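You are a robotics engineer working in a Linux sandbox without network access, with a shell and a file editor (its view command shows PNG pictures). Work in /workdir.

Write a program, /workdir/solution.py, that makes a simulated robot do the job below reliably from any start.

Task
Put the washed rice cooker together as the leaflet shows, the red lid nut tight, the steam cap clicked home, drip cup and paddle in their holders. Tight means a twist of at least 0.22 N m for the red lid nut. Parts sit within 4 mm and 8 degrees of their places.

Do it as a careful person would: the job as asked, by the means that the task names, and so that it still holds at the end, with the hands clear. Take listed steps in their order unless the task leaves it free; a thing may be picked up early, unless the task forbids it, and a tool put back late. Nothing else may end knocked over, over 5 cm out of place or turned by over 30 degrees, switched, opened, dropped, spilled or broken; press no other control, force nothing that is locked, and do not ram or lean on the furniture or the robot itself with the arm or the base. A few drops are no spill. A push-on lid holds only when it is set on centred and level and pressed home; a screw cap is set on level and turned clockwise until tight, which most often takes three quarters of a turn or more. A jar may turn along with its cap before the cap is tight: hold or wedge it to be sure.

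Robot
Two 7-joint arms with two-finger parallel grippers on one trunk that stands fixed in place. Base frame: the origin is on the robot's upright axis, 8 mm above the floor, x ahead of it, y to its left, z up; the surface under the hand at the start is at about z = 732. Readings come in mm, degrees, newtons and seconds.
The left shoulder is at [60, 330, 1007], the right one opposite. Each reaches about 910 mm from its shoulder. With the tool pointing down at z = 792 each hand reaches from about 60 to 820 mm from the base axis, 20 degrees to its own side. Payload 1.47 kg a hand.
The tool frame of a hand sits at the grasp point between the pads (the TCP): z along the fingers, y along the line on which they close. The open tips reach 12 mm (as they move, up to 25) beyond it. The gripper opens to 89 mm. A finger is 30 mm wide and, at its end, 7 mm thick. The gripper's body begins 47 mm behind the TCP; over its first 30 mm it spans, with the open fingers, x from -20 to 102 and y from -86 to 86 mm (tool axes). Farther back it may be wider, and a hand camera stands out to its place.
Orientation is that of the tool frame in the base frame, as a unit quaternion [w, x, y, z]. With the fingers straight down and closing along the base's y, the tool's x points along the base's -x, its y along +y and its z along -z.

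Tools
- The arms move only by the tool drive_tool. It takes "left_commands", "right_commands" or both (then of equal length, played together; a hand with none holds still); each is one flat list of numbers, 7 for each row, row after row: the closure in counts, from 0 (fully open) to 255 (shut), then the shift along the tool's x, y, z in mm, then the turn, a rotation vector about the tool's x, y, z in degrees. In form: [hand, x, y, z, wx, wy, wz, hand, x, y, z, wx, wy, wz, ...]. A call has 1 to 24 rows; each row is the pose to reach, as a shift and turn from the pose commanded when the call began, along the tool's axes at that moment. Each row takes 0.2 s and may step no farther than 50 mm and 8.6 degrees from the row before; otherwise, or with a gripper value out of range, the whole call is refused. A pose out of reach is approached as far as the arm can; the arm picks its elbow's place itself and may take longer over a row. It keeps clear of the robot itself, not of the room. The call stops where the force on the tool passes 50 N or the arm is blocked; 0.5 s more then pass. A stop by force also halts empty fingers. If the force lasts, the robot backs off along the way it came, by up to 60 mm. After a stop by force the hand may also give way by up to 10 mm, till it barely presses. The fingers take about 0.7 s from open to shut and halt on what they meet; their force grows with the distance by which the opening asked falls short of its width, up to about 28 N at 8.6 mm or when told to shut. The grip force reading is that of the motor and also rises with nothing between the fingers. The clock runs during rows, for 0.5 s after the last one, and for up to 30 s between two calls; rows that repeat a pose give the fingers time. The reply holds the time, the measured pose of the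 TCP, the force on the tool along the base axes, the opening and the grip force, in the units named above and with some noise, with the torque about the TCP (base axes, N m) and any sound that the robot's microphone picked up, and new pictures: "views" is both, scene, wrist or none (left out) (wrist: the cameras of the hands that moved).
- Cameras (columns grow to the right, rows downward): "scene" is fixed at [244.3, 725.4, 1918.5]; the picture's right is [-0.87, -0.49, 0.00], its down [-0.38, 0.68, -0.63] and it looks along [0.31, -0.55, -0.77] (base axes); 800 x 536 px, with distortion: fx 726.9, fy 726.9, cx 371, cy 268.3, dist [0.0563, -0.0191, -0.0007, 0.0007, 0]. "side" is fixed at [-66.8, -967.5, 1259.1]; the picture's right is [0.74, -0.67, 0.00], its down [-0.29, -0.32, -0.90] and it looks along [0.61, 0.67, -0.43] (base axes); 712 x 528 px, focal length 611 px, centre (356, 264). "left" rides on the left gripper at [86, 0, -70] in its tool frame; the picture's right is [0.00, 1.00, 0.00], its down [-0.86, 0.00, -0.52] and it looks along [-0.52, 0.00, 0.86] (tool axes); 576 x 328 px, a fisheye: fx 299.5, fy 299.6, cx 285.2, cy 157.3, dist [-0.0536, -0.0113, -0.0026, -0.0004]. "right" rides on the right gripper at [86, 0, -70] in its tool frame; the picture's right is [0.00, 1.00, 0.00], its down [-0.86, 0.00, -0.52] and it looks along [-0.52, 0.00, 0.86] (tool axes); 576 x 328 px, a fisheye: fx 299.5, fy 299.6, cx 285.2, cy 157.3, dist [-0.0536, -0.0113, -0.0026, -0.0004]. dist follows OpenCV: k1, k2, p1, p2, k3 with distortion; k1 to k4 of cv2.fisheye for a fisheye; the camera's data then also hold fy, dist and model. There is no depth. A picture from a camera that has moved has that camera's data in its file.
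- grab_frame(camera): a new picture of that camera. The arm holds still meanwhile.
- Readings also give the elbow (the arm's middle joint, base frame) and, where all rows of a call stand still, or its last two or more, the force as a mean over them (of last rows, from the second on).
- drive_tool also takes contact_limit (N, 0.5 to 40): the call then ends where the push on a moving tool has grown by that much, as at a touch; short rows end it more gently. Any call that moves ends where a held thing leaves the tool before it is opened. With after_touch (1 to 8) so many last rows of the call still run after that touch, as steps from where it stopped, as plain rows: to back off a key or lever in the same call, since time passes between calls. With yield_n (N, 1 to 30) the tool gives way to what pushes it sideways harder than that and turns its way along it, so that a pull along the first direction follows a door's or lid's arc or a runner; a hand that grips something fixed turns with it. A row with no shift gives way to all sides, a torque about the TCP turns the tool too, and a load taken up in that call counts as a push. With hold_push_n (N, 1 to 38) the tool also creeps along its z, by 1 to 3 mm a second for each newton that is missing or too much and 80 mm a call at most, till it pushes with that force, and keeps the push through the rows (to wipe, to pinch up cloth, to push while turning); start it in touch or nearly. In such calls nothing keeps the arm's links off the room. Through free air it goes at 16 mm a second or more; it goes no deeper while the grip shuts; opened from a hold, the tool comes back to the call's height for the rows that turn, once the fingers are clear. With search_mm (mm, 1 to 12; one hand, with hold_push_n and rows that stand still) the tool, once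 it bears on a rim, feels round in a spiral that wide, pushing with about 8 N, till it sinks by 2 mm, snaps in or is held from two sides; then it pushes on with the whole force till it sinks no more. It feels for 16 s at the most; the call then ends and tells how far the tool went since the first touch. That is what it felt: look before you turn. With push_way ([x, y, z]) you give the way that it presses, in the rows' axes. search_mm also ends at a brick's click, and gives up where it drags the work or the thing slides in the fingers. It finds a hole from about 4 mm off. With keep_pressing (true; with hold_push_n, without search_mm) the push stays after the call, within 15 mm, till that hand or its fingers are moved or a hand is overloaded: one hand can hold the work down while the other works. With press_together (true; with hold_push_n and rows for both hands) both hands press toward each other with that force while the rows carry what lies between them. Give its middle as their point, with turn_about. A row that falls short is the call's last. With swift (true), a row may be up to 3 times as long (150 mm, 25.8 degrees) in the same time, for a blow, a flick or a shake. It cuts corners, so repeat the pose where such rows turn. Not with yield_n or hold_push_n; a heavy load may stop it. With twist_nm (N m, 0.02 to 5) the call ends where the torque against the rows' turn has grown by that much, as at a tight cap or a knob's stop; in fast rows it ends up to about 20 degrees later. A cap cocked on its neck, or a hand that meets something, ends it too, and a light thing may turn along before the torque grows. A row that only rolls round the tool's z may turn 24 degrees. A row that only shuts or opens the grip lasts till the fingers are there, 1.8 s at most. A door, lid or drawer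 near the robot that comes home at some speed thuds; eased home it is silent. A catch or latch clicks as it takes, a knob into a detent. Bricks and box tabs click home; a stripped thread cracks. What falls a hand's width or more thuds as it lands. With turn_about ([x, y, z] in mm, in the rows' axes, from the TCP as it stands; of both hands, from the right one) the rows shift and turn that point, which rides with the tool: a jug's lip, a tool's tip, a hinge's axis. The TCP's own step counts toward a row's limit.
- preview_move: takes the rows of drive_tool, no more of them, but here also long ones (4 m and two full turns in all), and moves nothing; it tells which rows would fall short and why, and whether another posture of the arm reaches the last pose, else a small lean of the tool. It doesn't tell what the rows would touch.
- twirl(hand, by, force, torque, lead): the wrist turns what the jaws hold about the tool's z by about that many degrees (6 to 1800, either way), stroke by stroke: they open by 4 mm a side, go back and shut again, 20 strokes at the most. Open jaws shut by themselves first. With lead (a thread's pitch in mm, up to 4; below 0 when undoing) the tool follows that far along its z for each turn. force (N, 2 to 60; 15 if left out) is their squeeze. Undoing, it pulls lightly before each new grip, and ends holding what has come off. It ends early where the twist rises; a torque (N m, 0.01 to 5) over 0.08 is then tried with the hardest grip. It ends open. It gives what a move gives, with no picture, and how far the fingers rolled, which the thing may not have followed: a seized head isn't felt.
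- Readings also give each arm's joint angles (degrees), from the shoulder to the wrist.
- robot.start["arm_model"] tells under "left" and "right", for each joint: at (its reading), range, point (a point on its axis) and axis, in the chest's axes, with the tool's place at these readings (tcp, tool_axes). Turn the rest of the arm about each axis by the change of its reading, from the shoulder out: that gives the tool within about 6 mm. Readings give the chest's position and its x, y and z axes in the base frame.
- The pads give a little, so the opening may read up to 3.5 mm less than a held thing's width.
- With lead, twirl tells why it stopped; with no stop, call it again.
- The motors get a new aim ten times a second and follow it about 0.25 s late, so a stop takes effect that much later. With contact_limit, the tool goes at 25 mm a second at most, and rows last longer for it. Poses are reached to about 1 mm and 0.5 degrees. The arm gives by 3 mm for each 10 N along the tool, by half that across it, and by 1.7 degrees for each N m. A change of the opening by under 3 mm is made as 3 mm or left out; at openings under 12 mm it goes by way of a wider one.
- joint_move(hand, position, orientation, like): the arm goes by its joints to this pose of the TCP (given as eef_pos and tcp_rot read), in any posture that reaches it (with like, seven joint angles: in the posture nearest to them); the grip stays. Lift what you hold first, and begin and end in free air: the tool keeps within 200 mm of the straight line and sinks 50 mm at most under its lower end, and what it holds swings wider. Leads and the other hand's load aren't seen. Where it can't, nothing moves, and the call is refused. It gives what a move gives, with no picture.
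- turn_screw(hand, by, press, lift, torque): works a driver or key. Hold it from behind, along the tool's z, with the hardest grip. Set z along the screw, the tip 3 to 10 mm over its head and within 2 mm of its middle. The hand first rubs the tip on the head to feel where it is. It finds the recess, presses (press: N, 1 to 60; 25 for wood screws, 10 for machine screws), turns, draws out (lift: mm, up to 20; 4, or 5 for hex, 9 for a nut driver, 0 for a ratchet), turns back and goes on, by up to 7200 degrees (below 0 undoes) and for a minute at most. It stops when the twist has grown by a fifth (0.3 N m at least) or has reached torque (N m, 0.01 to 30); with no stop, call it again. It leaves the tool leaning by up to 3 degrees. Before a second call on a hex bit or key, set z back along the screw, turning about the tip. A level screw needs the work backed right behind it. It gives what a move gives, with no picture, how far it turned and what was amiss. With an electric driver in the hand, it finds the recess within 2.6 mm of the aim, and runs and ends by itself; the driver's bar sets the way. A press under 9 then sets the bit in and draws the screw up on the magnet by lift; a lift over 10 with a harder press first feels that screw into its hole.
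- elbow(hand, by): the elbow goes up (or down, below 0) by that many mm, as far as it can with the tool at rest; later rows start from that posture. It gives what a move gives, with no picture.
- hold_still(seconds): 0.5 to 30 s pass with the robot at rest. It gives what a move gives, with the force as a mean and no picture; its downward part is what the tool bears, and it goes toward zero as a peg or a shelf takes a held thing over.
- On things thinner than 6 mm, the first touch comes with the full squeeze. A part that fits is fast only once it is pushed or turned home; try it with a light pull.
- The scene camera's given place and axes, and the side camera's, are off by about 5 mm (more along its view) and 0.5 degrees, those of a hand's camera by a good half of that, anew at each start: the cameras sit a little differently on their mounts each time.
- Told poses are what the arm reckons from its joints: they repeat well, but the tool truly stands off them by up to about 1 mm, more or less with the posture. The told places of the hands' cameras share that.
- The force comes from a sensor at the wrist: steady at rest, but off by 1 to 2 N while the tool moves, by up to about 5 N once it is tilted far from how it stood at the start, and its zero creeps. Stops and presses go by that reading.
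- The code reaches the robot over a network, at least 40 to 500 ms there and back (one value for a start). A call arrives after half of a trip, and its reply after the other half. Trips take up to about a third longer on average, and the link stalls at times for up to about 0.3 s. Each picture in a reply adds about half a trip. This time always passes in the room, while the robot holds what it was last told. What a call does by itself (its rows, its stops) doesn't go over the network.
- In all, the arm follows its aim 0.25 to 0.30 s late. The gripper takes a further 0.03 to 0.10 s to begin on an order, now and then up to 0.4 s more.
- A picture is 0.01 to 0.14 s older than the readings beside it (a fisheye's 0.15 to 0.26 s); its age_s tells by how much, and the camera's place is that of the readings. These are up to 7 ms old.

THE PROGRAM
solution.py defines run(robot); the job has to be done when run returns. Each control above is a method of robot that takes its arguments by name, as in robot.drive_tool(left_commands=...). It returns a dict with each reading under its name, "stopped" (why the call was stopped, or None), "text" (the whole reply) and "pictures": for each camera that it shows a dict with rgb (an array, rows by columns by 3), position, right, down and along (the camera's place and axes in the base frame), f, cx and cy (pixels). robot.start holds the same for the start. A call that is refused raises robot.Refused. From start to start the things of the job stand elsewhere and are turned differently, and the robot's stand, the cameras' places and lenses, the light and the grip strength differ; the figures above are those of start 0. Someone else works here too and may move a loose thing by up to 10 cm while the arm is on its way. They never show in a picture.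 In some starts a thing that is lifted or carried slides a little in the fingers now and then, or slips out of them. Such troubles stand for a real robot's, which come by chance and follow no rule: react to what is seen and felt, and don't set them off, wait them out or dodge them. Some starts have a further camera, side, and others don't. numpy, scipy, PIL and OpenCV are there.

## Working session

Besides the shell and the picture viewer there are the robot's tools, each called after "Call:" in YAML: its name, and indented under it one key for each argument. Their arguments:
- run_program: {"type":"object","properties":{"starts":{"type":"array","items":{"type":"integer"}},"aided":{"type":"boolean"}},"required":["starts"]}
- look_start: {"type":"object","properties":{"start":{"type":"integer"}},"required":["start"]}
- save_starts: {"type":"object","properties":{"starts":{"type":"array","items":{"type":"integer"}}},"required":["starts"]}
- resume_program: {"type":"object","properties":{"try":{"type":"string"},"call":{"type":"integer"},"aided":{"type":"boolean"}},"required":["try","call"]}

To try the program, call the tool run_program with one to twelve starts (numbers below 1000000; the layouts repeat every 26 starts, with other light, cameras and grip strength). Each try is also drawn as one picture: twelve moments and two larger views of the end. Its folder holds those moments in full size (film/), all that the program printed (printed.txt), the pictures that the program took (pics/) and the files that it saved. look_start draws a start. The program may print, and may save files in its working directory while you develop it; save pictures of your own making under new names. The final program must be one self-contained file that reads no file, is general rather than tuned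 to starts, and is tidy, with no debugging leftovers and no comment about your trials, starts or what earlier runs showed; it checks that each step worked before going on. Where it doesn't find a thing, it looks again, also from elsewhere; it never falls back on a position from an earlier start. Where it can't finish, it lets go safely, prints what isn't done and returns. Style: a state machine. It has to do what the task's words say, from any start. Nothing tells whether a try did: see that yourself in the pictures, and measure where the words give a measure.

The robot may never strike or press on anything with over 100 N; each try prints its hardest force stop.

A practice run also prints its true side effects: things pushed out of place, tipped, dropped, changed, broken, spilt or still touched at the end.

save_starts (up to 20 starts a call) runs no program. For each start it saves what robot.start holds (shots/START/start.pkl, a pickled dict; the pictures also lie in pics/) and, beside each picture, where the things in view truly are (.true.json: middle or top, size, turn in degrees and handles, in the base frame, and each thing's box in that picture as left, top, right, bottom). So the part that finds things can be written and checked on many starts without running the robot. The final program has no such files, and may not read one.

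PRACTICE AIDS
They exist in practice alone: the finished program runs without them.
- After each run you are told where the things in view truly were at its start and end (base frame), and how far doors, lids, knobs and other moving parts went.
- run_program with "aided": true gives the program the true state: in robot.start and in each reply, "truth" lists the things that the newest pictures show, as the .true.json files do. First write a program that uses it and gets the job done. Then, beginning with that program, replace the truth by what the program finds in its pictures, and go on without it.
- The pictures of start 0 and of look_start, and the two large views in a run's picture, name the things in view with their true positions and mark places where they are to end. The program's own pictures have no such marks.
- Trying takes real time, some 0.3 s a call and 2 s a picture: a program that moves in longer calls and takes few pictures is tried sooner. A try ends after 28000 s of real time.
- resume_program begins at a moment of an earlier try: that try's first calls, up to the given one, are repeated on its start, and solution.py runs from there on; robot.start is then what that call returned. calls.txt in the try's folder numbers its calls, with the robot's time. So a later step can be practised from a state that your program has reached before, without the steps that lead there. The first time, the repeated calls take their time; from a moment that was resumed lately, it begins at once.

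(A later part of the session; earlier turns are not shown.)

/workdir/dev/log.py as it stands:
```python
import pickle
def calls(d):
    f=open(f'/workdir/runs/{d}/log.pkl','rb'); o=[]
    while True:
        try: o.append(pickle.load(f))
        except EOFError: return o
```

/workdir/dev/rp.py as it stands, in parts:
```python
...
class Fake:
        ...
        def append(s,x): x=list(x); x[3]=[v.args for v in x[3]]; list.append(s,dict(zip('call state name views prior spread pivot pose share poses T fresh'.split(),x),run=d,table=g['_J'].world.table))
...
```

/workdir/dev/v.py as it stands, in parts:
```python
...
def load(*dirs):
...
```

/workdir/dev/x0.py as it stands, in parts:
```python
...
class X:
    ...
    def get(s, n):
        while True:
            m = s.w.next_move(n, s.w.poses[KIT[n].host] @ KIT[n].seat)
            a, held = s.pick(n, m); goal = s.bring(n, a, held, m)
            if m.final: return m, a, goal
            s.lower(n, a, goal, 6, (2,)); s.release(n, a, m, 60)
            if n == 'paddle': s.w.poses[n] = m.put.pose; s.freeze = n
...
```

```bash
cd /workdir; cat dev/hook.py; cat dev/sec.sh; cat dev/mk.sh; cat dev/ed.py; bash dev/sec.sh 030_47 84 140 170
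```

```text
# ================= dev hook
import pickle as _pk, time as _time, sys as _sys, traceback as _tb
np.set_printoptions(precision=1, suppress=True, linewidth=220)
_NAMES={'body':'rice cooker body','pot':'inner pot','insert':'steaming insert','gasket':'grey sealing gasket','plate':'steel pressure plate','lid':'cream lid shell','nut':'red lid nut','cap':'black steam cap','pin':'red float pin','weight':'pressure weight','paddle':'rice paddle','cup':'drip cup','block':'draining block'}
_SHORT={v:k for k,v in _NAMES.items()}
_MID={'body':(-8.5,2.5,74.5),'plate':(9.5,0,26.5),'pot':(0,0,56),'insert':(0,0,31),'gasket':(0,0,7),'lid':(0,0,20),'nut':(0,0,12),'cap':(0,0,13),'pin':(0,0,15),'weight':(0,0,13),'paddle':(0,0,82.5),'cup':(0,0,24),'block':(0,0,21)}
class _Rec:
    def __init__(s, robot, save=True):
        s.r=robot; s.Refused=robot.Refused; s.start=robot.start; s.n=0; s.T={}; s.t=0; s.fresh=set()
        s.f=open('log.pkl','wb') if save else None; s.dump(('start',{},dict(robot.start))); s.truth(robot.start)
    def dump(s,x):
        if s.f: _pk.dump(x,s.f); s.f.flush()
    def truth(s,r):
        if 'truth' in r and r.get('pictures'):
            s.fresh={_SHORT.get(t['name']) for t in r['truth']}; s.T.update({_SHORT[t['name']]:t for t in r['truth'] if t['name'] in _SHORT})
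    def __getattr__(s,k):
        def f(**kw):
            try: r=getattr(s.r,k)(**kw)
            except s.Refused as e: s.dump((k,kw,str(e))); print('    REFUSED',k,str(e)[:150]); raise
            s.n+=1; s.dump((k,kw,dict(r))); s.truth(r); s.t=r.get('time',s.t)
            side=kw.get('hand') or ('left' if 'left_commands' in kw else 'right')
            if k in('drive_tool','joint_move'):
                o={a:b for a,b in kw.items() if a in('contact_limit','twist_nm','yield_n','hold_push_n')}
                c=kw.get(side+'_commands')
                print('      .%d'%s.n,side[0],np.array(c[-7:]) if c else 'J %s'%np.round(r[side+'_joint angles']).astype(int),o or '',np.array(r[side+'_eef_pos']),'F',np.array(r[side+'_contact_force']),'T%.2f'%r[side+'_wrist_torque'][2],'w',r[side+'_width'],(r['stopped'] or '')[:70],*[l for l in r['text'].splitlines() if 'heard' in l])
            return r
        return f
def _err(n,pose):
    t=_R.T.get(n)
    if t is None or pose is None: return '-' if pose is None else '@%s'%pose[:3,3]
    per=360/len(KIT[n].turns); e=apply(pose,_MID[n])-t['centre']
    return 'err %s yaw %.1f tilt %.1f/%d%s'%(e,((bearing(pose[:3,0])-t['yaw']-90+per/2)%per-per/2)*(per>20),tilt_of(pose),t['tilt'],'' if n in _R.fresh else ' stale')
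def _patch():
    tr,fi=World.track,World.find
    def track(s,n,views,prior,spread,pivot=frame()):
        p,sh=tr(s,n,views,prior,spread,pivot); d=inv(prior@pivot)@p@pivot
        print('   track',_sys._getframe(1).f_code.co_name,n,'%.2f'%sh,'d',d[:3,3],turn_of(d),_err(n,p),'| prior',_err(n,prior)); _LOG.append((_R.n,_sys._getframe(1).f_code.co_name,n,views,prior,spread,pivot,p,sh,dict(s.poses),dict(_R.T),set(_R.fresh))) if _KEEP else 0
        return p,sh
    def find(s,n,*a,**k):
        p,m=fi(s,n,*a,**k); (m>0) and print('   find',n,'%.2f'%m,_err(n,p)); return p,m
    fp,hu=World.find_propped,World.hunt
    def find_propped(s,n,*a,**k):
        p,m=fp(s,n,*a,**k); print('   find',n,'%.2f'%m,_err(n,p),'propped'); return p,m
    def hunt(s,n,*a,**k):
        p,m=hu(s,n,*a,**k); (_sys._getframe(1).f_code.co_name in('see_held','follow','sight')) and print('   hunt',n,'%.2f'%m,_err(n,p)); return p,m
    World.find_propped,World.hunt=find_propped,hunt
    World.track,World.find=track,find
    import inspect
    for k in _STATES:
        def wrap_(k,f):
            def g(s,*a):
                print('==',k,s.todo[:1],'call',_R.n,'t %.0f'%_R.t,'cpu %.0f'%_time.process_time())
                r=f(s,*a)
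                if k=='plan' and s.todo and s.move: m=s.move; print('   move',m.side,'final' if m.final else 'relay','w',m.grip.hold.width,'lean %.0f'%((180-tilt_of(m.grip.pose))*np.sign(m.grip.pose[2,0]+1e-6)),'cost %.1f'%m.cost,m.pick.joints.round(),m.put.joints.round())
                return r
            return g
        if hasattr(Job,k): setattr(Job,k,wrap_(k,getattr(Job,k)))
_STATES='survey take_nut advance look_again plan approach search grasp carry set_down align lower tighten run_down centre click press release check inspect recover put_back give_up finish recentre press_cap leave_nut put_aside'.split()
def _inject():
    rng=np.random.default_rng(int(_R.start['left_eef_pos'][0]*10)+_SEED); carry=Job.carry; left=dict(_DROP)
    def c(s):
        mode=left.pop(s.name,None); arm=s.arm
        if mode=='tumble':
            p=(arm.pose@s.held)[:3,3]; sp=min(s.planner.free_spots(s.name),key=lambda q:norm(q[:3,3]-arm.chain.shoulder-(560,0,-270)))[:3,3]
            for k in range(60):
                h=shifted(tool(bearing(sp-arm.chain.shoulder)+rng.uniform(-80,80),rng.uniform(40,75))@spin(rng.choice([-1,1])*rng.uniform(90,170)),sp+(0,0,55+k))
                j,st=arm.chain.solve([h])
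                if np.isfinite(st[0]) and s.planner.arm_gap(arm.side,h[None],j,70,(s.name,))[0]>12: break
            s.travel(arm,h); arm.fingers(70); arm.fingers(0); s.check_hold()
        if mode=='slip':
            ferry,swing=arm.ferry,arm.swing
            def f(a,b):
                if norm((a[0]-b[0])[:2,3])<100: return ferry(a,b)
                del arm.ferry; t=rng.uniform(.1,1); print('   INJECT at %.2f'%t)
                P,J=arm.chain.between(a,b,np.array([t])); ferry(a,(P[0],J[0])); arm.fingers(arm.width+12); arm.fingers(0); s.check_hold()
            arm.ferry=f
        return carry(s)
    Job.carry=c; fin=Job.finish
    def f(s):
        if _DROP and len(s.todo)>1: print('Not done: SKIP',s.todo.pop(0)); s.failures=0; s.failed_moves=[]; return s.plan
        return fin(s)
    Job.finish=f
_DROP={}; _SEED=0; _PRE=False
_LOG=[]; _KEEP=False; _ONLY=None
def run(robot, save=True):
    global _R,_J
    if 'arm_model' not in robot.start: robot.start.update(ARM_MODEL)
    _R=_Rec(robot,save); _inject(); _patch(); _J=Job(_R)
    if _ONLY: _J.todo=list(_ONLY)
    if _PRE:
        for a in _J.arms.values(): a.closure=1; a.fingers(OPEN)
        def stock(views):
            w=_J.world; w.table=_R.T['body']['foot_top_z'][0]; _R.grab_frame(camera='scene')
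            for n,t in _R.T.items(): w.poses[n]=frame((*t['centre'][:2],t['foot_top_z'][0]),(0,0,t['yaw']+90))@frame(-vec(*_MID[n])*(1,1,0))
            if 'block' not in w.poses: w.poses['block']=w.poses['paddle']@inv(KIT['paddle'].on_block)
            _J.done=ORDER[:ORDER.index(_ONLY[0])]
            for n in _J.done: w.poses.setdefault(n,w.seat_of(n))
        _J.world.take_stock=stock
        def area(): _J.planner.area=np.float32([(450,-650),(880,-650),(880,400),(450,400)])
        _J.planner.mark_table=area
    try: _J.run()
    except Exception: print(_tb.format_exc())
    o=[]
    if _R.T:
        _R.grab_frame(camera='scene'); T=_R.T
        def seat(n): return frame() if n=='body' else seat(KIT[n].host)@KIT[n].seat
        B=frame(T['body']['centre'],(0,0,T['body']['yaw']+90))@frame(-vec(*_MID['body'])); B[2,3]=T['body']['foot_top_z'][0]
        for n in [n for n in ORDER if n in T]:
            e=norm(apply(inv(B),T[n]['centre'])-apply(seat(n),_MID[n]))
            if e>2.9 or T[n]['tilt']>3: o.append('%s %.1f/%d'%(n,e,T[n]['tilt']))
    print('END',_J.todo[:1],'t%.0f'%_R.t,*o)
    if save: print('-'*2600)
# sec.sh run from to : printed lines between calls
awk -v a=$2 -v b=$3 '/^ +\.[0-9]+ /{n=substr($1,2)+0} n>=a&&n<=b' /workdir/runs/${1/_/_start}/printed.txt | sed -E 's/ +/ /g; s/\[ /[/g; s/ \]/]/g; s/contact_limit/cl/; s/stopped in row ([0-9]+) \([a-z]+ hand\): the force on the tool changed by as mu?c?h?/TOUCH\1/; s/-0\. /0 /g; s/0\. /0 /g' | cut -c1-${4:-190}
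cd /workdir; cat src/a_geom.py src/b_kit.py src/d_arm.py src/c_vision.py src/e_plan.py src/f_job.py > solution.py
if [ "$1" != final ]; then cat dev/hook.py dev/model.py >> solution.py; echo >> solution.py; echo "$1" >> solution.py; fi
python -c "import solution"
def sub(f,a,b):
    f='/workdir/'+(f if '/' in f else 'src/'+[x for x in __import__('os').listdir('/workdir/src') if x[0]==f][0])
    s=open(f).read(); assert s.count(a)==1,(f,a,s.count(a)); open(f,'w').write(s.replace(a,b))
def meth(f,name,new):
    """replace a method (4-space indented def) by new text"""
    import re
    f='/workdir/src/'+[x for x in __import__('os').listdir('/workdir/src') if x[0]==f][0]
    s=open(f).read(); m=re.findall(r'^    def %s\(.*\n(?:(?:        .*)?\n)*'%name,s,re.M); assert len(m)==1,(name,len(m))
    old=m[0].rstrip('\n')+'\n'; new=new.strip('\n')
    open(f,'w').write(s.replace(old,new+'\n') if new else s.replace(old+'\n',''))
 .85 r [0 0 0 0 0 0 -0.] [711. -124.4 884.9] F [0.3 -0.5 -0.4] T0.02 w 88.4 
 .86 r J [24 33 -8 83 4 49 2] [710.8 -124.9 925.1] F [0.4 -0.5 -0.4] T0.01 w 88.4 
 .87 r J [3 16 -1 104 0 59 2] [604.5 -306.5 920.7] F [-0.4 -0.1 0.4] T0.00 w 88.4 
 .88 r J [3 24 -1 109 0 47 2] [604.6 -306. 831.3] F [-0.1 0 0.1] T0.00 w 88.4 
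 track approach gasket 0.97 d [0.7 -0.8 0.9] [0 0 0.] err [0 0.5 0.6] yaw 0.0 tilt 0.0/0 | prior err [-0.7 1.2 -0.4] yaw 0.0 tilt 0.0/0
== grasp ['gasket'] call 90 t 154 cpu 19
 .91 r [160 0 0 0 0 0 0.] [604.6 -306.1 831.4] F [-0.1 0 0.1] T0.00 w 33.1 
 .92 r [160 0.7 0.8 37.1 0 0 -0.] [605.9 -307.6 794.1] F [0.1 -0.3 0.] T0.00 w 33.1 
 .93 r [160 0 0 32.1 0 0 -0.] {'cl': 4} [605.9 -307.1 762.2] F [-0.1 -0.2 0.1] T0.00 w 33.1 
 .94 r [255. 0 0 0 0 0 -0.] [605.9 -307.1 762.2] F [0 -0.2 0.1] T0.00 w 0.0 
Trouble: the fingers did not close on the sealing gasket
== recover ['gasket'] call 94 t 160 cpu 19
 .95 r [160 0 0 0 0 0 -0.] [605.9 -307.1 762.2] F [0 -0.1 0.1] T0.00 w 32.8 
 .96 r [160 0 0 -45. 0 0 -0.] [605.8 -307.1 807.1] F [0 -0.1 0.2] T0.00 w 32.8 
== search ['gasket'] call 96 t 164 cpu 19
 .97 r J [-2 1 -4 120 0 38 0] [609.5 -386.1 992.4] F [0.6 -0.5 -1.1] T0.03 w 32.8 
 .98 r [0 0 0 0 0 0 -0.] [609.7 -385.9 992.] F [0.5 -0.8 -0.8] T0.04 w 88.4 
 .101 r J [-32 -5 -6 138 69 58 -123] [499.1 -473.3 952.6] F [0 -0.9 -1.8] T0.06 w 88.4 
 .104 r J [21 -5 6 138 -69 58 123] [518.1 -278.4 952.1] F [1.7 -1.3 -1.9] T-0.07 w 88.4 
 track follow body 0.85 d [-0.4 0.1 -0.2] [0 0 -0.2] err [0.1 0 -0.3] yaw -0.0 tilt 0.0/0 | prior err [0.5 -0.1 -0.1] yaw 0.2 tilt 0.0/0
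 track sight gasket 0.52 d [-2.2 -4. -0.3] [0 0 -0.] err [99.4 175.6 123.5] yaw 0.0 tilt 0.0/0 | prior err [101.8 179.5 123.8] yaw 0.0 tilt 0.0/0
 find gasket 0.82 err [-0.1 0 -0.4] yaw 0.0 tilt 0.0/0
== plan ['gasket'] call 106 t 179 cpu 20
 move right final w 19 lean 0 cost 0.7 [-5. 33. 0 108. 0 39. -5.] [13. 35. 0 82. 0 63. 44.]
== approach ['gasket'] call 106 t 179 cpu 20
 .107 r J [-6 25 0 107 0 48 -5] [611. -382.3 831.3] F [0.1 0 0.1] T0.01 w 88.4 
 track approach gasket 0.88 d [-0.1 0.2 0.5] [0 0 -0.] err [-0.2 0.2 0.2] yaw 0.0 tilt 0.0/0 | prior err [-0.1 0 -0.4] yaw 0.0 tilt 0.0/0
== grasp ['gasket'] call 109 t 185 cpu 20
 .110 r [160 0 0 0 0 0 -0.] [611.1 -382.3 831.3] F [0.1 0.1 0.1] T0.01 w 33.5 
 .111 r [160 -0.1 -0.2 37.5 0 0 0.] [611.1 -381.9 793.5] F [0.3 0.1 -0.1] T0.00 w 33.5 
 .112 r [160 0 0 31.8 0 0 -0.] {'cl': 4} [611. -381.9 761.7] F [0.2 0.1 0.2] T0.00 w 33.5 
 .113 r [255. 0 0 0 0 0 -0.] [610.8 -381.9 761.7] F [0.2 0.3 0.3] T0.01 w 20.0 
 .114 r [255. 0 -0.1 -50 0 0 -0.] [610.6 -383.1 811.9] F [0.4 -0.2 -2.] T-0.05 w 20.8 
== carry ['gasket'] call 114 t 194 cpu 20
 .115 r [255. 0 0 -90 -0.1 -0.2 -0.2] [610.6 -381.9 901.9] F [0 0.3 -0.5] T0.00 w 20.8 
 .116 r [255. 61.2 -190.6 -112.1 0.1 0 31.9] [670.8 -194.2 1012.7] F [-1.7 -4.2 -1.9] T0.04 w 14.8 
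 .117 r [255. 0.2 -0.2 90 0 0 0.] [673.2 -194. 952.1] F [-12.5 -7.7 36.1] T-0.22 w 18.9 
== align ['gasket'] call 117 t 202 cpu 20
 track see_held gasket 0.35 d [-0.4 0.7 0.9] [1.6 -0.3 -0.3] err [80 68. 67.1] yaw 0.0 tilt 1.4/108 | prior err [80.9 68. 65.9] yaw 0.0 tilt 0.9/108
 hunt gasket 0.49 err [79.7 64.2 36.3] yaw -0.0 tilt 14.5/108
 hunt gasket 0.55 err [82.5 65.5 86.6] yaw -0.0 tilt 25.2/108
Trouble: the sealing gasket does not sit in the fingers as it should
== recover ['gasket'] call 119 t 204 cpu 23
== put_aside ['gasket'] call 119 t 204 cpu 23
 .120 r [255. 0 0 -10 0 0 0.] [674.2 -192.4 950.9] F [-4.7 -4.5 21.5] T-0.34 w 19.6 
== carry ['gasket'] call 120 t 207 cpu 23
 .121 r [255. -0.1 0.1 -40 -0.3 0.7 0.8] [670.4 -191.1 970.3] F [-2.8 -2.5 -1.9] T0.23 w 15.6 
 .122 r [255. 53.4 255.3 44.6 0.4 -0.6 -17.5] [579.9 -435.6 931.1] F [0.1 -0.1 -0.3] T0.00 w 8.1 
 .123 r [255. 0.3 -0.3 140 0 0 0.] [597. -441.7 908.7] F [-1.1 -0.7 3.2] T0.05 w 8.5 stopped in row 7 (right hand): the force on the tool passed its limit 
Trouble: the right arm was stopped on its way: stopped in row 7 (right hand): the force on the tool passed its limit at 79 N (the readings are from after the stop); the c
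== recover ['gasket'] call 123 t 215 cpu 23
== put_aside ['gasket'] call 123 t 215 cpu 23
 .124 r [255. 0.5 0.1 -10 0 0 -0.] [597.3 -440.6 918.3] F [0 -0.1 -0.7] T0.00 w 8.5 
== carry ['gasket'] call 124 t 216 cpu 23
 .125 r [255. -24. -2.4 126.6 0.2 -2.7 0.] [610.1 -444. 899.2] F [-1.4 1.5 -0.7] T-0.02 w 8.5 stopped in row 6 (right hand): the force on the tool passed its limit 
Trouble: the right arm was stopped on its way: stopped in row 6 (right hand): the force on the tool passed its limit at 67 N (the readings are from after the stop); the c
== recover ['gasket'] call 125 t 218 cpu 23
== put_aside ['gasket'] call 125 t 218 cpu 23
 .126 r [255. 0.7 0 -10 0 0 0.] [610.6 -444.9 916.8] F [0.2 -0.2 -0.8] T0.00 w 8.5 
== carry ['gasket'] call 126 t 219 cpu 23
 .127 r [255. -40.1 -0.5 115.4 0 -4.3 -0.4] [616.2 -448.8 892.8] F [1.3 0 -0.8] T-0.01 w 8.8 stopped in row 7 (right hand): the force on the tool passed its limit 
Trouble: the right arm was stopped on its way: stopped in row 7 (right hand): the force on the tool passed its limit at 69 N (the readings are from after the stop); the c
== recover ['gasket'] call 127 t 221 cpu 23
== put_aside ['gasket'] call 127 t 221 cpu 23
 .128 r [255. 0.6 0.1 -10 0 0 0.] [616.6 -449.6 904.8] F [0.3 -0.1 -0.8] T0.00 w 8.8 
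== carry ['gasket'] call 128 t 223 cpu 24
 .129 r [255. -45.3 -3.9 109.1 0.4 -3.5 -0.6] [623.1 -451. 885.7] F [0.5 0.2 -0.6] T-0.01 w 8.5 stopped in row 7 (right hand): the force on the tool passed its limit 
Trouble: the right arm was stopped on its way: stopped in row 7 (right hand): the force on the tool passed its limit at 65 N (the readings are from after the stop); the c
== recover ['gasket'] call 129 t 225 cpu 24
== put_aside ['gasket'] call 129 t 225 cpu 24
 .130 r [255. 0.9 0 -10 0 0 0.] [623.1 -451.4 896.6] F [0.1 -0.2 -0.6] T0.01 w 8.5 
== carry ['gasket'] call 130 t 226 cpu 24
 .131 r [255. -54.8 -3.1 100.2 -0.3 -5.1 -0.4] [623.7 -450.7 880.] F [1.3 -0.4 -0.5] T0.01 w 8.5 stopped in row 7 (right hand): the force on the tool passed its limit 
Trouble: the right arm was stopped on its way: stopped in row 7 (right hand): the force on the tool passed its limit at 67 N (the readings are from after the stop); the c
== recover ['gasket'] call 131 t 228 cpu 24
== put_aside ['gasket'] call 131 t 228 cpu 24
 .132 r [255. 1. -0.1 -10 0 0 -0.] [624.2 -451. 890.8] F [0.2 -0.2 -0.7] T0.00 w 8.5 
== carry ['gasket'] call 132 t 229 cpu 24
 .133 r [255. -55.7 -2.5 94. -0.4 -5.6 -0.5] [626.6 -450.2 876.3] F [0.6 0 -0.5] T-0.01 w 8.5 stopped in row 7 (right hand): the force on the tool passed its limit 
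Trouble: the right arm was stopped on its way: stopped in row 7 (right hand): the force on the tool passed its limit at 66 N (the readings are from after the stop); the c
== recover ['gasket'] call 133 t 231 cpu 24
== put_aside ['gasket'] call 133 t 231 cpu 24
 .134 r [255. 1.2 0 -9.9 0 0 -0.] [626.1 -450.1 887.] F [0.2 -0.1 -1.] T0.00 w 8.5 
== carry ['gasket'] call 134 t 232 cpu 24
 .135 r [255. -59.8 -1.3 88.8 -0.3 -6.8 -0.6] [623.5 -448.3 869.6] F [0.8 -0.3 -0.3] T0.02 w 8.5 stopped in row 7 (right hand): the force on the tool passed its limit 
Trouble: the right arm was stopped on its way: stopped in row 7 (right hand): the force on the tool passed its limit at 69 N (the readings are from after the stop); the c
== recover ['gasket'] call 135 t 234 cpu 24
== put_aside ['gasket'] call 135 t 234 cpu 24
== set_down ['gasket'] call 135 t 234 cpu 24
 .136 r [255. -10 0.6 92.3 0 0 -0.] {'cl': 3} [624.9 -448.8 870.5] F [0.3 -0.2 -0.1] T0.00 w 8.5 TOUCH2
 .137 r [160 0 0 0 0 0 0.] [624.9 -448.9 870.4] F [0.2 -0.3 -0.3] T0.00 w 33.1 
 .138 r [160 5.8 -0.3 -47.7 0 0 0.] [624.9 -448.8 919.4] F [0.3 -0.1 -0.3] T0.00 w 33.1 
== finish ['gasket'] call 138 t 238 cpu 24
 .139 r J [-20 -39 -1 139 0 60 -1] [399.3 -460.4 1080.2] F [0.8 -0.5 -1.] T0.01 w 33.1 
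Not done: sealing gasket, pressure plate, lid shell, red lid nut, steam cap, float pin, pressure weight, rice paddle, drip cup
END ['gasket'] t240 gasket 400.2/10 plate 314.9/0 lid 534.2/0 nut 419.9/0 cap 567.2/0 pin 512.3/0 weight 404.4/0 paddle 638.4/1 cup 572.5/0
--------------------------------------------------------------------------------------------------------------------------------------------------------------------------
```

```bash
cd /workdir; grep -n "^==\|Trouble" runs/030_start40/printed.txt | sed -n 1,12p; bash dev/sec.sh 030_40 26 62 150; cat dev/g1.py
```

```text
1:== survey ['pot'] call 0 t 0 cpu 1
20:== look_again ['pot'] call 24 t 33 cpu 19
21:== plan ['pot'] call 24 t 33 cpu 19
24:== approach ['pot'] call 25 t 54 cpu 20
27:== grasp ['pot'] call 28 t 58 cpu 21
37:== carry ['pot'] call 37 t 75 cpu 21
40:== align ['pot'] call 39 t 83 cpu 21
45:Trouble: the left arm was stopped on its way: stopped in row 10 (left hand): the held thing left the tool; the commanded pose is now the measured one
46:== recover ['pot'] call 42 t 87 cpu 21
49:== search ['pot'] call 44 t 90 cpu 21
58:== plan ['pot'] call 54 t 110 cpu 31
60:== approach ['pot'] call 54 t 110 cpu 33
 .26 l J [12 47 -3 66 -38 42 67] [836.1 256.8 934.3] F [0.3 -0.4 0.2] T-0.01 w 88.8 
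 track approach pot 0.95 d [-0.5 0.3 2.1] [0 0 -0.7] err [0.9 1.6 2.8] yaw -0.1 tilt 0.0/0 | prior err [1.3 1.4 0.7] yaw 0.6 tilt 0.0/0
== grasp ['pot'] call 28 t 58 cpu 21
 .29 l [180 0 0 0 0 0 0.] [835.9 257. 933.7] F [0.3 -0.4 0.2] T-0.01 w 26.1 
 .30 l [180 -6.3 -0.5 34. -0.5 0 0.5] [849.9 267. 903.5] F [0.2 -0.6 0.1] T0.01 w 26.1 
 .31 l [180 0 0.4 0 0 0 -0.] [850.3 266.4 903.1] F [0.2 -0.3 0.2] T-0.02 w 26.1 
 .32 l [180 -18.4 0 22. 0 0 0.] {'cl': 4} [849.9 266.5 874.8] F [0.4 -0.3 0.2] T-0.01 w 26.1 
 .33 l [180 -5.4 0 6.4 0 0 0.] {'cl': 3} [850.5 266.3 870.6] F [0.2 -0.1 1.] T-0.01 w 26.1 TOUCH9
 .34 l [180 -2.7 0 3.2 0 0 0.] {'cl': 3} [850.6 266.1 870.6] F [0 -0.1 1.] T0.00 w 25.7 TOUCH5
 .35 l [180 0 0 0 0 0 0.] [850.7 266. 870.6] F [0.1 -0.2 0.7] T-0.01 w 25.7 
 .36 l [255. 0 0 0 0 0 -0.] [850.4 266.5 870.7] F [-0.8 -0.8 0.5] T-0.07 w 12.9 
 .37 l [255. 32.1 0 -38.3 0 0 -0.] [849.8 267. 920.] F [0.4 -0.3 -4.7] T-0.01 w 14.9 
== carry ['pot'] call 37 t 75 cpu 21
 .38 l [255. 110.1 -17.4 -168.7 0 0 0.1] [820.3 268.7 1119.7] F [0.2 -0.3 -4.] T-0.01 w 16.5 
 .39 l [255. -244.8 87.9 -100.6 -15.2 -0.1 17.9] [652.3 61. 1039.6] F [0.2 -0.2 -4.5] T-0.03 w 17.2 
== align ['pot'] call 39 t 83 cpu 21
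 track see_held pot 0.24 d [-1.8 0.1 2.2] [0.2 1.8 0.6] err [2.8 -19.6 31.] yaw -0.8 tilt 1.9/19 | prior err [1.7 -20.2 34.8] yaw -0.4 tilt 0.5/19
 hunt pot 0.95 err [0.9 1.2 1.7] yaw 0.3 tilt 18.8/19
 track sight body 0.20 d [-0.4 0 0.] [0 0 0.3] err [1.9 -0.1 1.2] yaw -0.2 tilt 0.0/0 | prior err [2.3 0 1.2] yaw -0.5 tilt 0.0/0
 .42 l [255. -17.6 -6.5 21.2 -14.7 -0.8 -11.2] [652.1 66.9 1013.9] F [0.3 0.2 0.5] T-0.07 w 0.0 stopped in row 10 (left hand): the held thing left the
Trouble: the left arm was stopped on its way: stopped in row 10 (left hand): the held thing left the tool; the commanded pose is now the measured one
== recover ['pot'] call 42 t 87 cpu 21
 .43 l [180 0 0 0 0 0 0.] [652. 66.9 1013.8] F [-0.1 0 0.1] T-0.03 w 26.1 
 .44 l [180 27. 13.9 -33.2 0 0 0.] [651.9 66.9 1059.1] F [0.1 0.1 -0.1] T-0.05 w 26.1 
== search ['pot'] call 44 t 90 cpu 21
 .45 l J [-20 -39 0 139 0 60 -1] [400.2 459.6 1079.6] F [-0.1 -0.4 0.1] T-0.01 w 26.1 
 .46 r J [25 25 0 85 0 48 0] [675.9 -34.7 1007.3] F [-0.2 -0.4 -0.1] T0.01 w 88.8 
 .49 r J [-2 14 4 114 69 54 -113] [626.6 -167.5 968.2] F [-0.3 -0.3 -0.2] T-0.01 w 88.8 
 .52 r J [53 14 -3 114 -70 54 114] [542.4 9.3 966.8] F [-0.4 -0.1 0.1] T0.03 w 88.8 
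 track follow body 0.35 d [-1.5 0.2 -0.1] [0 0 -0.1] err [0.7 0 1.1] yaw -0.6 tilt 0.0/0 | prior err [2.3 0 1.2] yaw -0.5 tilt 0.0/0
 hunt body 0.34 err [0.7 0 1.2] yaw -0.7 tilt 0.0/0
 track sight pot 0.18 d [1.6 -1.1 -0.5] [0 0 0.2] err [1.8 6.9 -54.8] yaw 0.7 tilt 0.0/20 | prior err [0 7.8 -54.3] yaw 0.5 tilt 0.0/20
 find pot 0.87 err [-0.2 0.6 0.5] yaw 0.5 tilt 19.8/20 propped
== plan ['pot'] call 54 t 110 cpu 31
 move right final w 12 lean 30 cost 7.6 [30 24. 0 96. 12. 28. 18.] [36. 34. -1. 90 -25. 31. 46.]
== approach ['pot'] call 54 t 110 cpu 33
 .55 r J [27 17 1 94 12 36 18] [652.9 2.3 1052.5] F [-0.1 0.1 0.] T-0.01 w 88.8 
 track approach pot 0.88 d [0.2 -0.1 -0.2] [0 0 0.2] err [-0.1 0.5 0.3] yaw 0.7 tilt 19.8/20 | prior err [-0.2 0.6 0.5] yaw 0.5 tilt 19.8/20
== grasp ['pot'] call 57 t 126 cpu 33
 .58 r [180 0 0 0 0 0 0.] [653. 2.2 1052.6] F [-0.2 0.1 0.1] T-0.01 w 26.1 
 .59 r [180 -6.2 0.2 36.6 0.1 -0.1 -0.2] [663.5 16.3 1019.6] F [-0.2 0 0.2] T-0.01 w 26.1 
 .60 r [180 -0.3 0.6 -0.1 0 0 0.] [663.4 14.5 1019.] F [-0.3 -0.1 0.] T0.00 w 26.1 
 .61 r [180 0 -0.7 0.1 0 0 0.] [663.2 16. 1018.9] F [-0.2 -0.3 0.2] T0.01 w 26.1 
 .62 r [180 -14.7 0 27.9 0 0 0.] {'cl': 4} [661.7 26.3 989.3] F [-0.2 -0.2 0.2] T0.01 w 26.1 
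from v import *
from log import calls
import re
for d in sorted(x.split('/')[-1] for p in sys.argv[1:] for x in glob.glob('/workdir/runs/%s*'%p)):
    C=[x for x in calls(d)[:70] if not isinstance(x[2],str)]; o=[]; on=False
    for k,kw,r in C:
        if k=='drive_tool' and kw.get('left_commands',[0])[0]==255 and len(o)<5:
            if not on: g=r['left_grasp_force']; t0=r['time']
            on=True; o.append('%.1f@%.0f'%(r['left_width'],r['time']-t0))
        if on and k=='grab_frame':
            T={SHORT.get(t['name']):t for t in r['truth']}; o.append('tilt %s'%T['pot']['tilt']); break
    L=open('/workdir/runs/%s/printed.txt'%d).read()
    print(d,'grip',g,*o,'drops',len(re.findall(r'Trouble.*(left the tool|slipped)',L)),'slides',len(re.findall(r'see_held \w+ 0\.[0-5]',L)))
```

```bash
cd /workdir/dev; cat log.py; cat > g2.py <<'E'
import sys,glob,pickle,numpy as np
for d in sorted(glob.glob('../runs/030_*')+glob.glob('../runs/022_*')):
    fs=glob.glob(d+'/**/log.pkl',recursive=True)
    if not fs: continue
    f=open(fs[0],'rb'); o={'left':[],'right':[]}
    while 1:
        try: k,kw,r=pickle.load(f)
        except Exception: break
        if k=='drive_tool' and isinstance(r,dict):
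            for s in o:
                c=kw.get(s+'_commands')
                if c and c[0]==255: o[s].append((r[s+'_width'],r[s+'_grasp_force']))
    t=d[8:]
    for s in o:
        a=np.array(o[s]).reshape(-1,2)
        t+=' | '+s[0]+' '+' '.join('%5.1f'%np.median(a[m,1]) if m.any() else '    -' for m in (a[:,0]<2,(a[:,0]>9)&(a[:,0]<17),(a[:,0]>35)))
    print(t)
E
python g2.py
```

```text
import pickle
def calls(d):
    f=open(f'/workdir/runs/{d}/log.pkl','rb'); o=[]
    while True:
        try: o.append(pickle.load(f))
        except EOFError: return o
022_start0 | l     -  27.9  27.8 | r  21.8  27.9  27.8
022_start1 | l     -  23.0  22.8 | r     -  22.9  22.8
022_start10 | l  22.0  28.0  27.8 | r     -  27.9  27.8
022_start11 | l     -  28.1     - | r  22.4  27.8  27.7
022_start12 | l  16.5  19.9     - | r     -     -     -
022_start3 | l     -  28.0     - | r  14.8  27.9  27.9
022_start4 | l     -  27.9     - | r  21.4  27.9  27.7
022_start5 | l  17.5  21.8     - | r  16.1  21.9  21.8
022_start6 | l  22.2  27.9  27.4 | r     -  27.8  27.8
022_start7 | l  22.2  27.8  27.8 | r     -  27.9  27.7
022_start8 | l     -  27.8     - | r  21.7  27.8  27.8
022_start9 | l     -     -     - | r     -     -     -
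030_start39 | l  20.8  28.1  27.6 | r  22.0  27.8  27.9
030_start40 | l  15.7  20.8  20.8 | r     -  20.9  20.9
030_start41 | l  22.1  27.9  27.8 | r     -  27.9     -
030_start42 | l  17.2  22.9  22.9 | r     -  22.8  22.7
030_start43 | l  17.5  21.9  22.0 | r     -  22.0  21.8
030_start44 | l     -  27.9  27.5 | r  21.5  28.0  27.7
030_start45 | l     -  21.9  21.8 | r  16.2  22.0  21.7
030_start46 | l  22.5  27.9  27.6 | r  22.4  27.9  27.7
030_start47 | l     -  27.9     - | r  21.8  28.0     -
030_start48 | l  22.1  27.9  28.0 | r     -  27.9  27.8
```

```bash
cd /workdir; for s in 39 43; do grep -n "^== \(plan\|advance\) \['weight" runs/030_start$s/printed.txt; done; sed -n "/== plan \['weight/,/== advance \['weight/p" runs/030_start39/printed.txt | sed -E 's/ +/ /g; s/\[ /[/g; s/ \]/]/g; s/contact_limit/cl/; s/stopped in row ([0-9]+) \([a-z]+ hand\): the force on the tool changed by as mu?c?h?/TOUCH\1/; s/-0\. /0 /g; s/0\. /0 /g' | grep -v "^ \.[0-9]" | cut -c1-170;  sed -n "/== plan \['weight/,/== advance \['weight/p" runs/030_start43/printed.txt | sed -E 's/ +/ /g; s/\[ /[/g; s/ \]/]/g' | grep -v "^ \.[0-9]" | cut -c1-170
```

```text
441:== plan ['weight'] call 341 t 667 cpu 23
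619:== plan ['weight'] call 499 t 913 cpu 25
742:== advance ['weight'] call 607 t 1077 cpu 26
438:== plan ['weight'] call 345 t 544 cpu 27
687:== plan ['weight'] call 573 t 824 cpu 29
727:== advance ['weight'] call 604 t 869 cpu 30
== plan ['weight'] call 341 t 667 cpu 23
 move right final w 26 lean 30 cost 1.0 [42. 55. 1. 77. 22. 20 -36.] [13. 22. 0 103. 7. 24. -11.]
== approach ['weight'] call 342 t 671 cpu 24
 track approach weight 0.88 d [-1.9 -0.1 -0.1] [0 0 0.] err [-0.6 0.9 -0.3] yaw -0.0 tilt 0.0/0 | prior err [1.4 0.9 -0.2] yaw -0.0 tilt 0.0/0
== grasp ['weight'] call 346 t 677 cpu 24
== carry ['weight'] call 353 t 691 cpu 24
== align ['weight'] call 356 t 701 cpu 24
 track see_held weight 0.79 d [1. -0.2 1.1] [0.5 -7.9 1.] err [-1.1 0.5 -0.2] yaw 0.0 tilt 8.0/0 | prior err [-1.3 0.1 -0.3] yaw 0.0 tilt 0.0/0
 hunt weight 0.86 err [-1.5 0.2 -12.5] yaw 0.0 tilt 0.8/0
 track sight body 0.93 d [-0.5 1.1 -0.4] [0 0 0.1] err [0.6 0.3 -0.1] yaw 0.1 tilt 0.0/0 | prior err [1.1 -0.7 0.3] yaw 0.0 tilt 0.0/0
 track sight lid 0.78 d [0.2 -0.3 -0.3] [0 0 -0.1] err [-0.1 0 0.1] yaw -0.4 tilt 0.0/0 | prior err [-0.3 0.3 0.4] yaw -0.2 tilt 0.0/0
 track see_held weight 0.94 d [-0.2 0 -0.] [0 -1.1 -0.] err [-0.8 1. -0.2] yaw -0.0 tilt 1.2/8 | prior err [-0.5 1. -0.1] yaw -0.0 tilt 0.2/8
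 track sight body 0.84 d [-0.1 0.2 -0.1] [0 0 0.] err [0.4 0.4 -0.3] yaw 0.1 tilt 0.0/0 | prior err [0.6 0.3 -0.1] yaw 0.1 tilt 0.0/0
 track sight lid 0.80 d [2.1 0.1 0.1] [0 0 1.3] err [1.8 0.5 0.1] yaw 1.0 tilt 0.0/0 | prior err [-0.3 0.2 -0.1] yaw -0.3 tilt 0.0/0
== lower ['weight'] call 361 t 706 cpu 24
== align ['weight'] call 365 t 714 cpu 24
 track see_held weight 0.82 d [0.2 0.1 -0.1] [0 -0.2 -0.1] err [-1.5 -0.3 0.2] yaw -0.0 tilt 0.2/9 | prior err [-1.5 -0.2 0.] yaw -0.0 tilt 0.1/9
 track sight body 0.86 d [-0.1 -0.3 -0.2] [0 0 -0.] err [0.4 0.2 -0.5] yaw 0.1 tilt 0.0/0 | prior err [0.4 0.4 -0.3] yaw 0.1 tilt 0.0/0
 track sight lid 0.83 d [0 0.1 -0.2] [0 0 0.6] err [1.8 0.2 -0.3] yaw 1.6 tilt 0.0/0 | prior err [1.8 0.2 -0.1] yaw 1.0 tilt 0.0/0
== lower ['weight'] call 367 t 715 cpu 24
== align ['weight'] call 415 t 786 cpu 24
 track see_held weight 0.93 d [0.1 0.3 0.1] [0 -0.2 -0.1] err [-1.3 -0.1 -0.3] yaw 0.0 tilt 0.4/8 | prior err [-1.5 0.2 -0.3] yaw 0.0 tilt 0.3/8
 track sight body 0.89 d [0 -0.2 -0.1] [0 0 0.] err [0.4 -0.1 -0.5] yaw 0.2 tilt 0.0/0 | prior err [0.4 0.2 -0.5] yaw 0.1 tilt 0.0/0
 track sight lid 0.79 d [0.4 0.1 -0.1] [0 0 0.3] err [2.2 0.1 -0.5] yaw 1.9 tilt 0.0/0 | prior err [1.8 0 -0.3] yaw 1.6 tilt 0.0/0
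== lower ['weight'] call 417 t 788 cpu 24
Trouble: the pressure weight does not go into its seat
== recover ['weight'] call 491 t 898 cpu 25
== put_aside ['weight'] call 491 t 898 cpu 25
== carry ['weight'] call 492 t 900 cpu 25
== set_down ['weight'] call 494 t 903 cpu 25
== plan ['weight'] call 499 t 913 cpu 25
 move right final w 26 lean 30 cost 1.5 [38. 61. 1. 68. 8. 22. -14.] [13. 23. 0 103. 9. 25. -15.]
== approach ['weight'] call 499 t 913 cpu 25
 track approach weight 0.92 d [1.3 1.5 0.] [0 0 -0.] err [-0.1 0.6 -0.2] yaw 0.0 tilt 0.0/0 | prior err [-1.4 -0.9 -0.2] yaw 0.0 tilt 0.0/0
== grasp ['weight'] call 503 t 918 cpu 25
== carry ['weight'] call 509 t 931 cpu 25
== align ['weight'] call 511 t 939 cpu 25
 track see_held weight 0.83 d [1.1 -0.2 -0.1] [0 -2.5 0.2] err [-0.2 -0.1 1.3] yaw 0.0 tilt 2.4/0 | prior err [-0.7 -0.4 0.5] yaw 0.0 tilt 0.2/0
 track sight body 0.90 d [-0.2 0.2 -0.1] [0 0 -0.1] err [0.2 0.2 -0.6] yaw 0.1 tilt 0.0/0 | prior err [0.4 -0.1 -0.5] yaw 0.2 tilt 0.0/0
 track sight lid 0.84 d [1.1 0.2 0.1] [0 0 0.4] err [3. 0.7 -0.4] yaw 2.3 tilt 0.0/0 | prior err [2. 0.3 -0.6] yaw 1.9 tilt 0.0/0
== lower ['weight'] call 513 t 941 cpu 26
== align ['weight'] call 522 t 954 cpu 26
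 track see_held weight 0.92 d [0.4 -0.2 -0.1] [-0.4 0 -0.2] err [-0.2 0.8 0.9] yaw 0.0 tilt 0.3/2 | prior err [-0.4 0.5 0.6] yaw 0.0 tilt 0.1/2
 track sight body 0.89 d [0.2 0.1 0.2] [0 0 -0.] err [0.4 0.2 -0.5] yaw 0.1 tilt 0.0/0 | prior err [0.2 0.2 -0.6] yaw 0.1 tilt 0.0/0
 track sight lid 0.89 d [-0.3 0 -0.1] [0 0 0.3] err [2.9 0.7 -0.4] yaw 2.5 tilt 0.0/0 | prior err [3.2 0.7 -0.3] yaw 2.2 tilt 0.0/0
== lower ['weight'] call 524 t 956 cpu 26
== align ['weight'] call 570 t 1024 cpu 26
 track see_held weight 0.96 d [0.2 0.1 -0.3] [0.1 -0.6 0.] err [0.6 0.9 1.1] yaw 0.0 tilt 0.4/2 | prior err [0.6 1. 0.7] yaw 0.0 tilt 0.2/2
 track sight body 0.88 d [-0.1 -0.1 0.] [0 0 0.] err [0.3 0.2 -0.4] yaw 0.1 tilt 0.0/0 | prior err [0.4 0.2 -0.5] yaw 0.1 tilt 0.0/0
 track sight lid 0.88 d [0.4 0.2 -0.] [0 0 0.3] err [2.2 0.8 -0.4] yaw 2.9 tilt 0.0/0 | prior err [1.8 0.6 -0.3] yaw 2.6 tilt 0.0/0
== lower ['weight'] call 572 t 1025 cpu 26
== release ['weight'] call 603 t 1072 cpu 26
== check ['weight'] call 605 t 1076 cpu 26
 track sight body 0.84 d [0.3 0.1 0.] [0 0 0.] err [0.6 0.3 -0.4] yaw 0.1 tilt 0.0/0 | prior err [0.3 0.2 -0.4] yaw 0.1 tilt 0.0/0
 track sight weight 0.80 d [-2.7 -1.8 0.] [0 0 0.] err [0 0.5 -0.3] yaw 0.0 tilt 0.0/0 | prior err [1.8 3.1 -0.4] yaw 0.0 tilt 0.0/0
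== advance ['weight'] call 607 t 1077 cpu 26
== plan ['weight'] call 345 t 544 cpu 27
 move right final w 26 lean 15 cost 0.8 [52. 52. -0. 77. -3. 36. 9.] [24. 39. 0. 70. 2. 55. -8.]
== approach ['weight'] call 346 t 548 cpu 27
 track approach weight 0.83 d [-0.4 -2. 0.1] [-0. -0. 0.] err [0.3 0.5 -1.] yaw -0.0 tilt 0.0/0 | prior err [0.6 2.5 -1.1] yaw -0.0 tilt 0.0/0
== grasp ['weight'] call 351 t 555 cpu 28
== carry ['weight'] call 363 t 571 cpu 28
== align ['weight'] call 366 t 580 cpu 28
 track see_held weight 0.95 d [3.4 0.1 -1.2] [0.1 -6.6 -0.] err [2.1 1.5 3.3] yaw -0.0 tilt 6.6/1 | prior err [0.1 0.4 0.9] yaw -0.0 tilt 0.1/1
 track sight body 0.90 d [-0.3 -1.1 -0.2] [0. -0. 0.] err [0. 0.7 -0.1] yaw -0.2 tilt 0.0/0 | prior err [0.3 1.7 0.1] yaw -0.3 tilt 0.0/0
 track sight lid 0.90 d [-0.3 0.1 -0.] [0. 0. -0.3] err [-0.7 0.4 0.1] yaw -0.4 tilt 0.0/0 | prior err [-0.3 0.3 0.1] yaw -0.1 tilt 0.0/0
 track see_held weight 0.95 d [0.9 0.1 -0.8] [0.2 -0.9 0.1] err [1.9 1. 4.4] yaw -0.0 tilt 1.1/8 | prior err [1.4 0.8 3.4] yaw -0.0 tilt 0.1/8
 track sight body 0.86 d [0.1 -0.1 -0.] [0. -0. -0.] err [0.2 0.6 -0.1] yaw -0.3 tilt 0.0/0 | prior err [0. 0.7 -0.1] yaw -0.2 tilt 0.0/0
 track sight lid 0.93 d [0.1 0.1 -0.1] [0. 0. 0.1] err [-0.5 0.4 0.] yaw -0.4 tilt 0.0/0 | prior err [-0.5 0.3 0.1] yaw -0.4 tilt 0.0/0
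== lower ['weight'] call 371 t 584 cpu 28
== align ['weight'] call 377 t 594 cpu 28
 track see_held weight 0.70 d [-0.2 0.3 -0.3] [-0.1 -0.5 0.] err [1.8 0.6 4.3] yaw -0.0 tilt 0.4/8 | prior err [1.9 1. 4.2] yaw -0.0 tilt 0.1/8
 hunt weight 0.82 err [1.7 0.6 4.1] yaw -0.0 tilt 0.5/8
 track sight body 0.85 d [-0.1 -0.2 0.] [0. -0. -0.] err [0. 0.3 -0.1] yaw -0.3 tilt 0.0/0 | prior err [0.2 0.6 -0.1] yaw -0.3 tilt 0.0/0
 track sight lid 0.85 d [0.1 -0.1 0.1] [0. 0. 0.2] err [-0.5 0.1 0.2] yaw -0.2 tilt 0.0/0 | prior err [-0.6 0.2 0.1] yaw -0.4 tilt 0.0/0
== lower ['weight'] call 379 t 595 cpu 28
== align ['weight'] call 453 t 681 cpu 28
 track see_held weight 0.77 d [0. 0.1 0.] [-0.4 -1.8 -0.1] err [2.2 0.8 3.9] yaw -0.0 tilt 1.9/6 | prior err [2.2 0.9 3.9] yaw -0.0 tilt 0.2/6
 hunt weight 0.71 err [2.1 0.7 3.6] yaw -0.0 tilt 1.9/6
 track sight body 0.88 d [0. 0. 0.1] [0. -0. -0.] err [0. 0.4 0.] yaw -0.3 tilt 0.0/0 | prior err [0. 0.3 -0.1] yaw -0.3 tilt 0.0/0
 track sight lid 0.88 d [-0.5 -0.1 -0.] [-0. -0. 0.6] err [0. 0. 0.3] yaw -0.6 tilt 0.0/0 | prior err [0.5 0.1 0.3] yaw -1.2 tilt 0.0/0
== lower ['weight'] call 455 t 682 cpu 29
Trouble: the pressure weight does not go into its seat
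== recover ['weight'] call 564 t 807 cpu 29
== put_aside ['weight'] call 564 t 807 cpu 29
== carry ['weight'] call 565 t 808 cpu 29
== set_down ['weight'] call 568 t 817 cpu 29
== plan ['weight'] call 573 t 824 cpu 29
 move right final w 26 lean 15 cost 1.2 [44. 39. 0. 101. 0. 25. -1.] [24. 39. 0. 71. 2. 55. -8.]
== approach ['weight'] call 573 t 824 cpu 30
 track approach weight 0.77 d [-2.2 -1.4 0.1] [0. -0. 0.] err [-0.3 0.1 -0.9] yaw 0.0 tilt 0.0/0 | prior err [2. 1.5 -1.1] yaw 0.0 tilt 0.0/0
== grasp ['weight'] call 577 t 829 cpu 30
== carry ['weight'] call 585 t 841 cpu 30
== align ['weight'] call 588 t 852 cpu 30
 track see_held weight 0.91 d [-0. -0.2 -1.] [1. -0.3 0.3] err [-0.1 0.5 0.6] yaw 0.0 tilt 1.1/0 | prior err [0.3 0.5 -0.3] yaw 0.0 tilt 0.2/0
 track sight body 0.89 d [-0.1 0.4 -0.1] [0. -0. 0.1] err [-0.1 0.7 -0.1] yaw -0.2 tilt 0.0/0 | prior err [0. 0.4 0.] yaw -0.3 tilt 0.0/0
 track sight lid 0.88 d [0.9 2.2 -0.] [0. 0. -1.2] err [-0.2 0.6 0.1] yaw 0.3 tilt 0.0/0 | prior err [-1.1 -1.6 0.1] yaw 1.5 tilt 0.0/0
== lower ['weight'] call 590 t 853 cpu 30
== release ['weight'] call 600 t 865 cpu 30
== check ['weight'] call 602 t 868 cpu 30
 track sight body 0.89 d [-0.1 -0.2 0.1] [0. -0. -0.] err [-0.2 0.5 -0.] yaw -0.2 tilt 0.0/0 | prior err [-0.1 0.7 -0.1] yaw -0.2 tilt 0.0/0
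 track sight weight 0.77 d [-0.5 0.2 0.1] [0. -0. -0.] err [-0.7 -0.2 -0.8] yaw 0.0 tilt 0.0/0 | prior err [-0.2 -0.1 -0.9] yaw 0.0 tilt 0.0/0
== advance ['weight'] call 604 t 869 cpu 30
```

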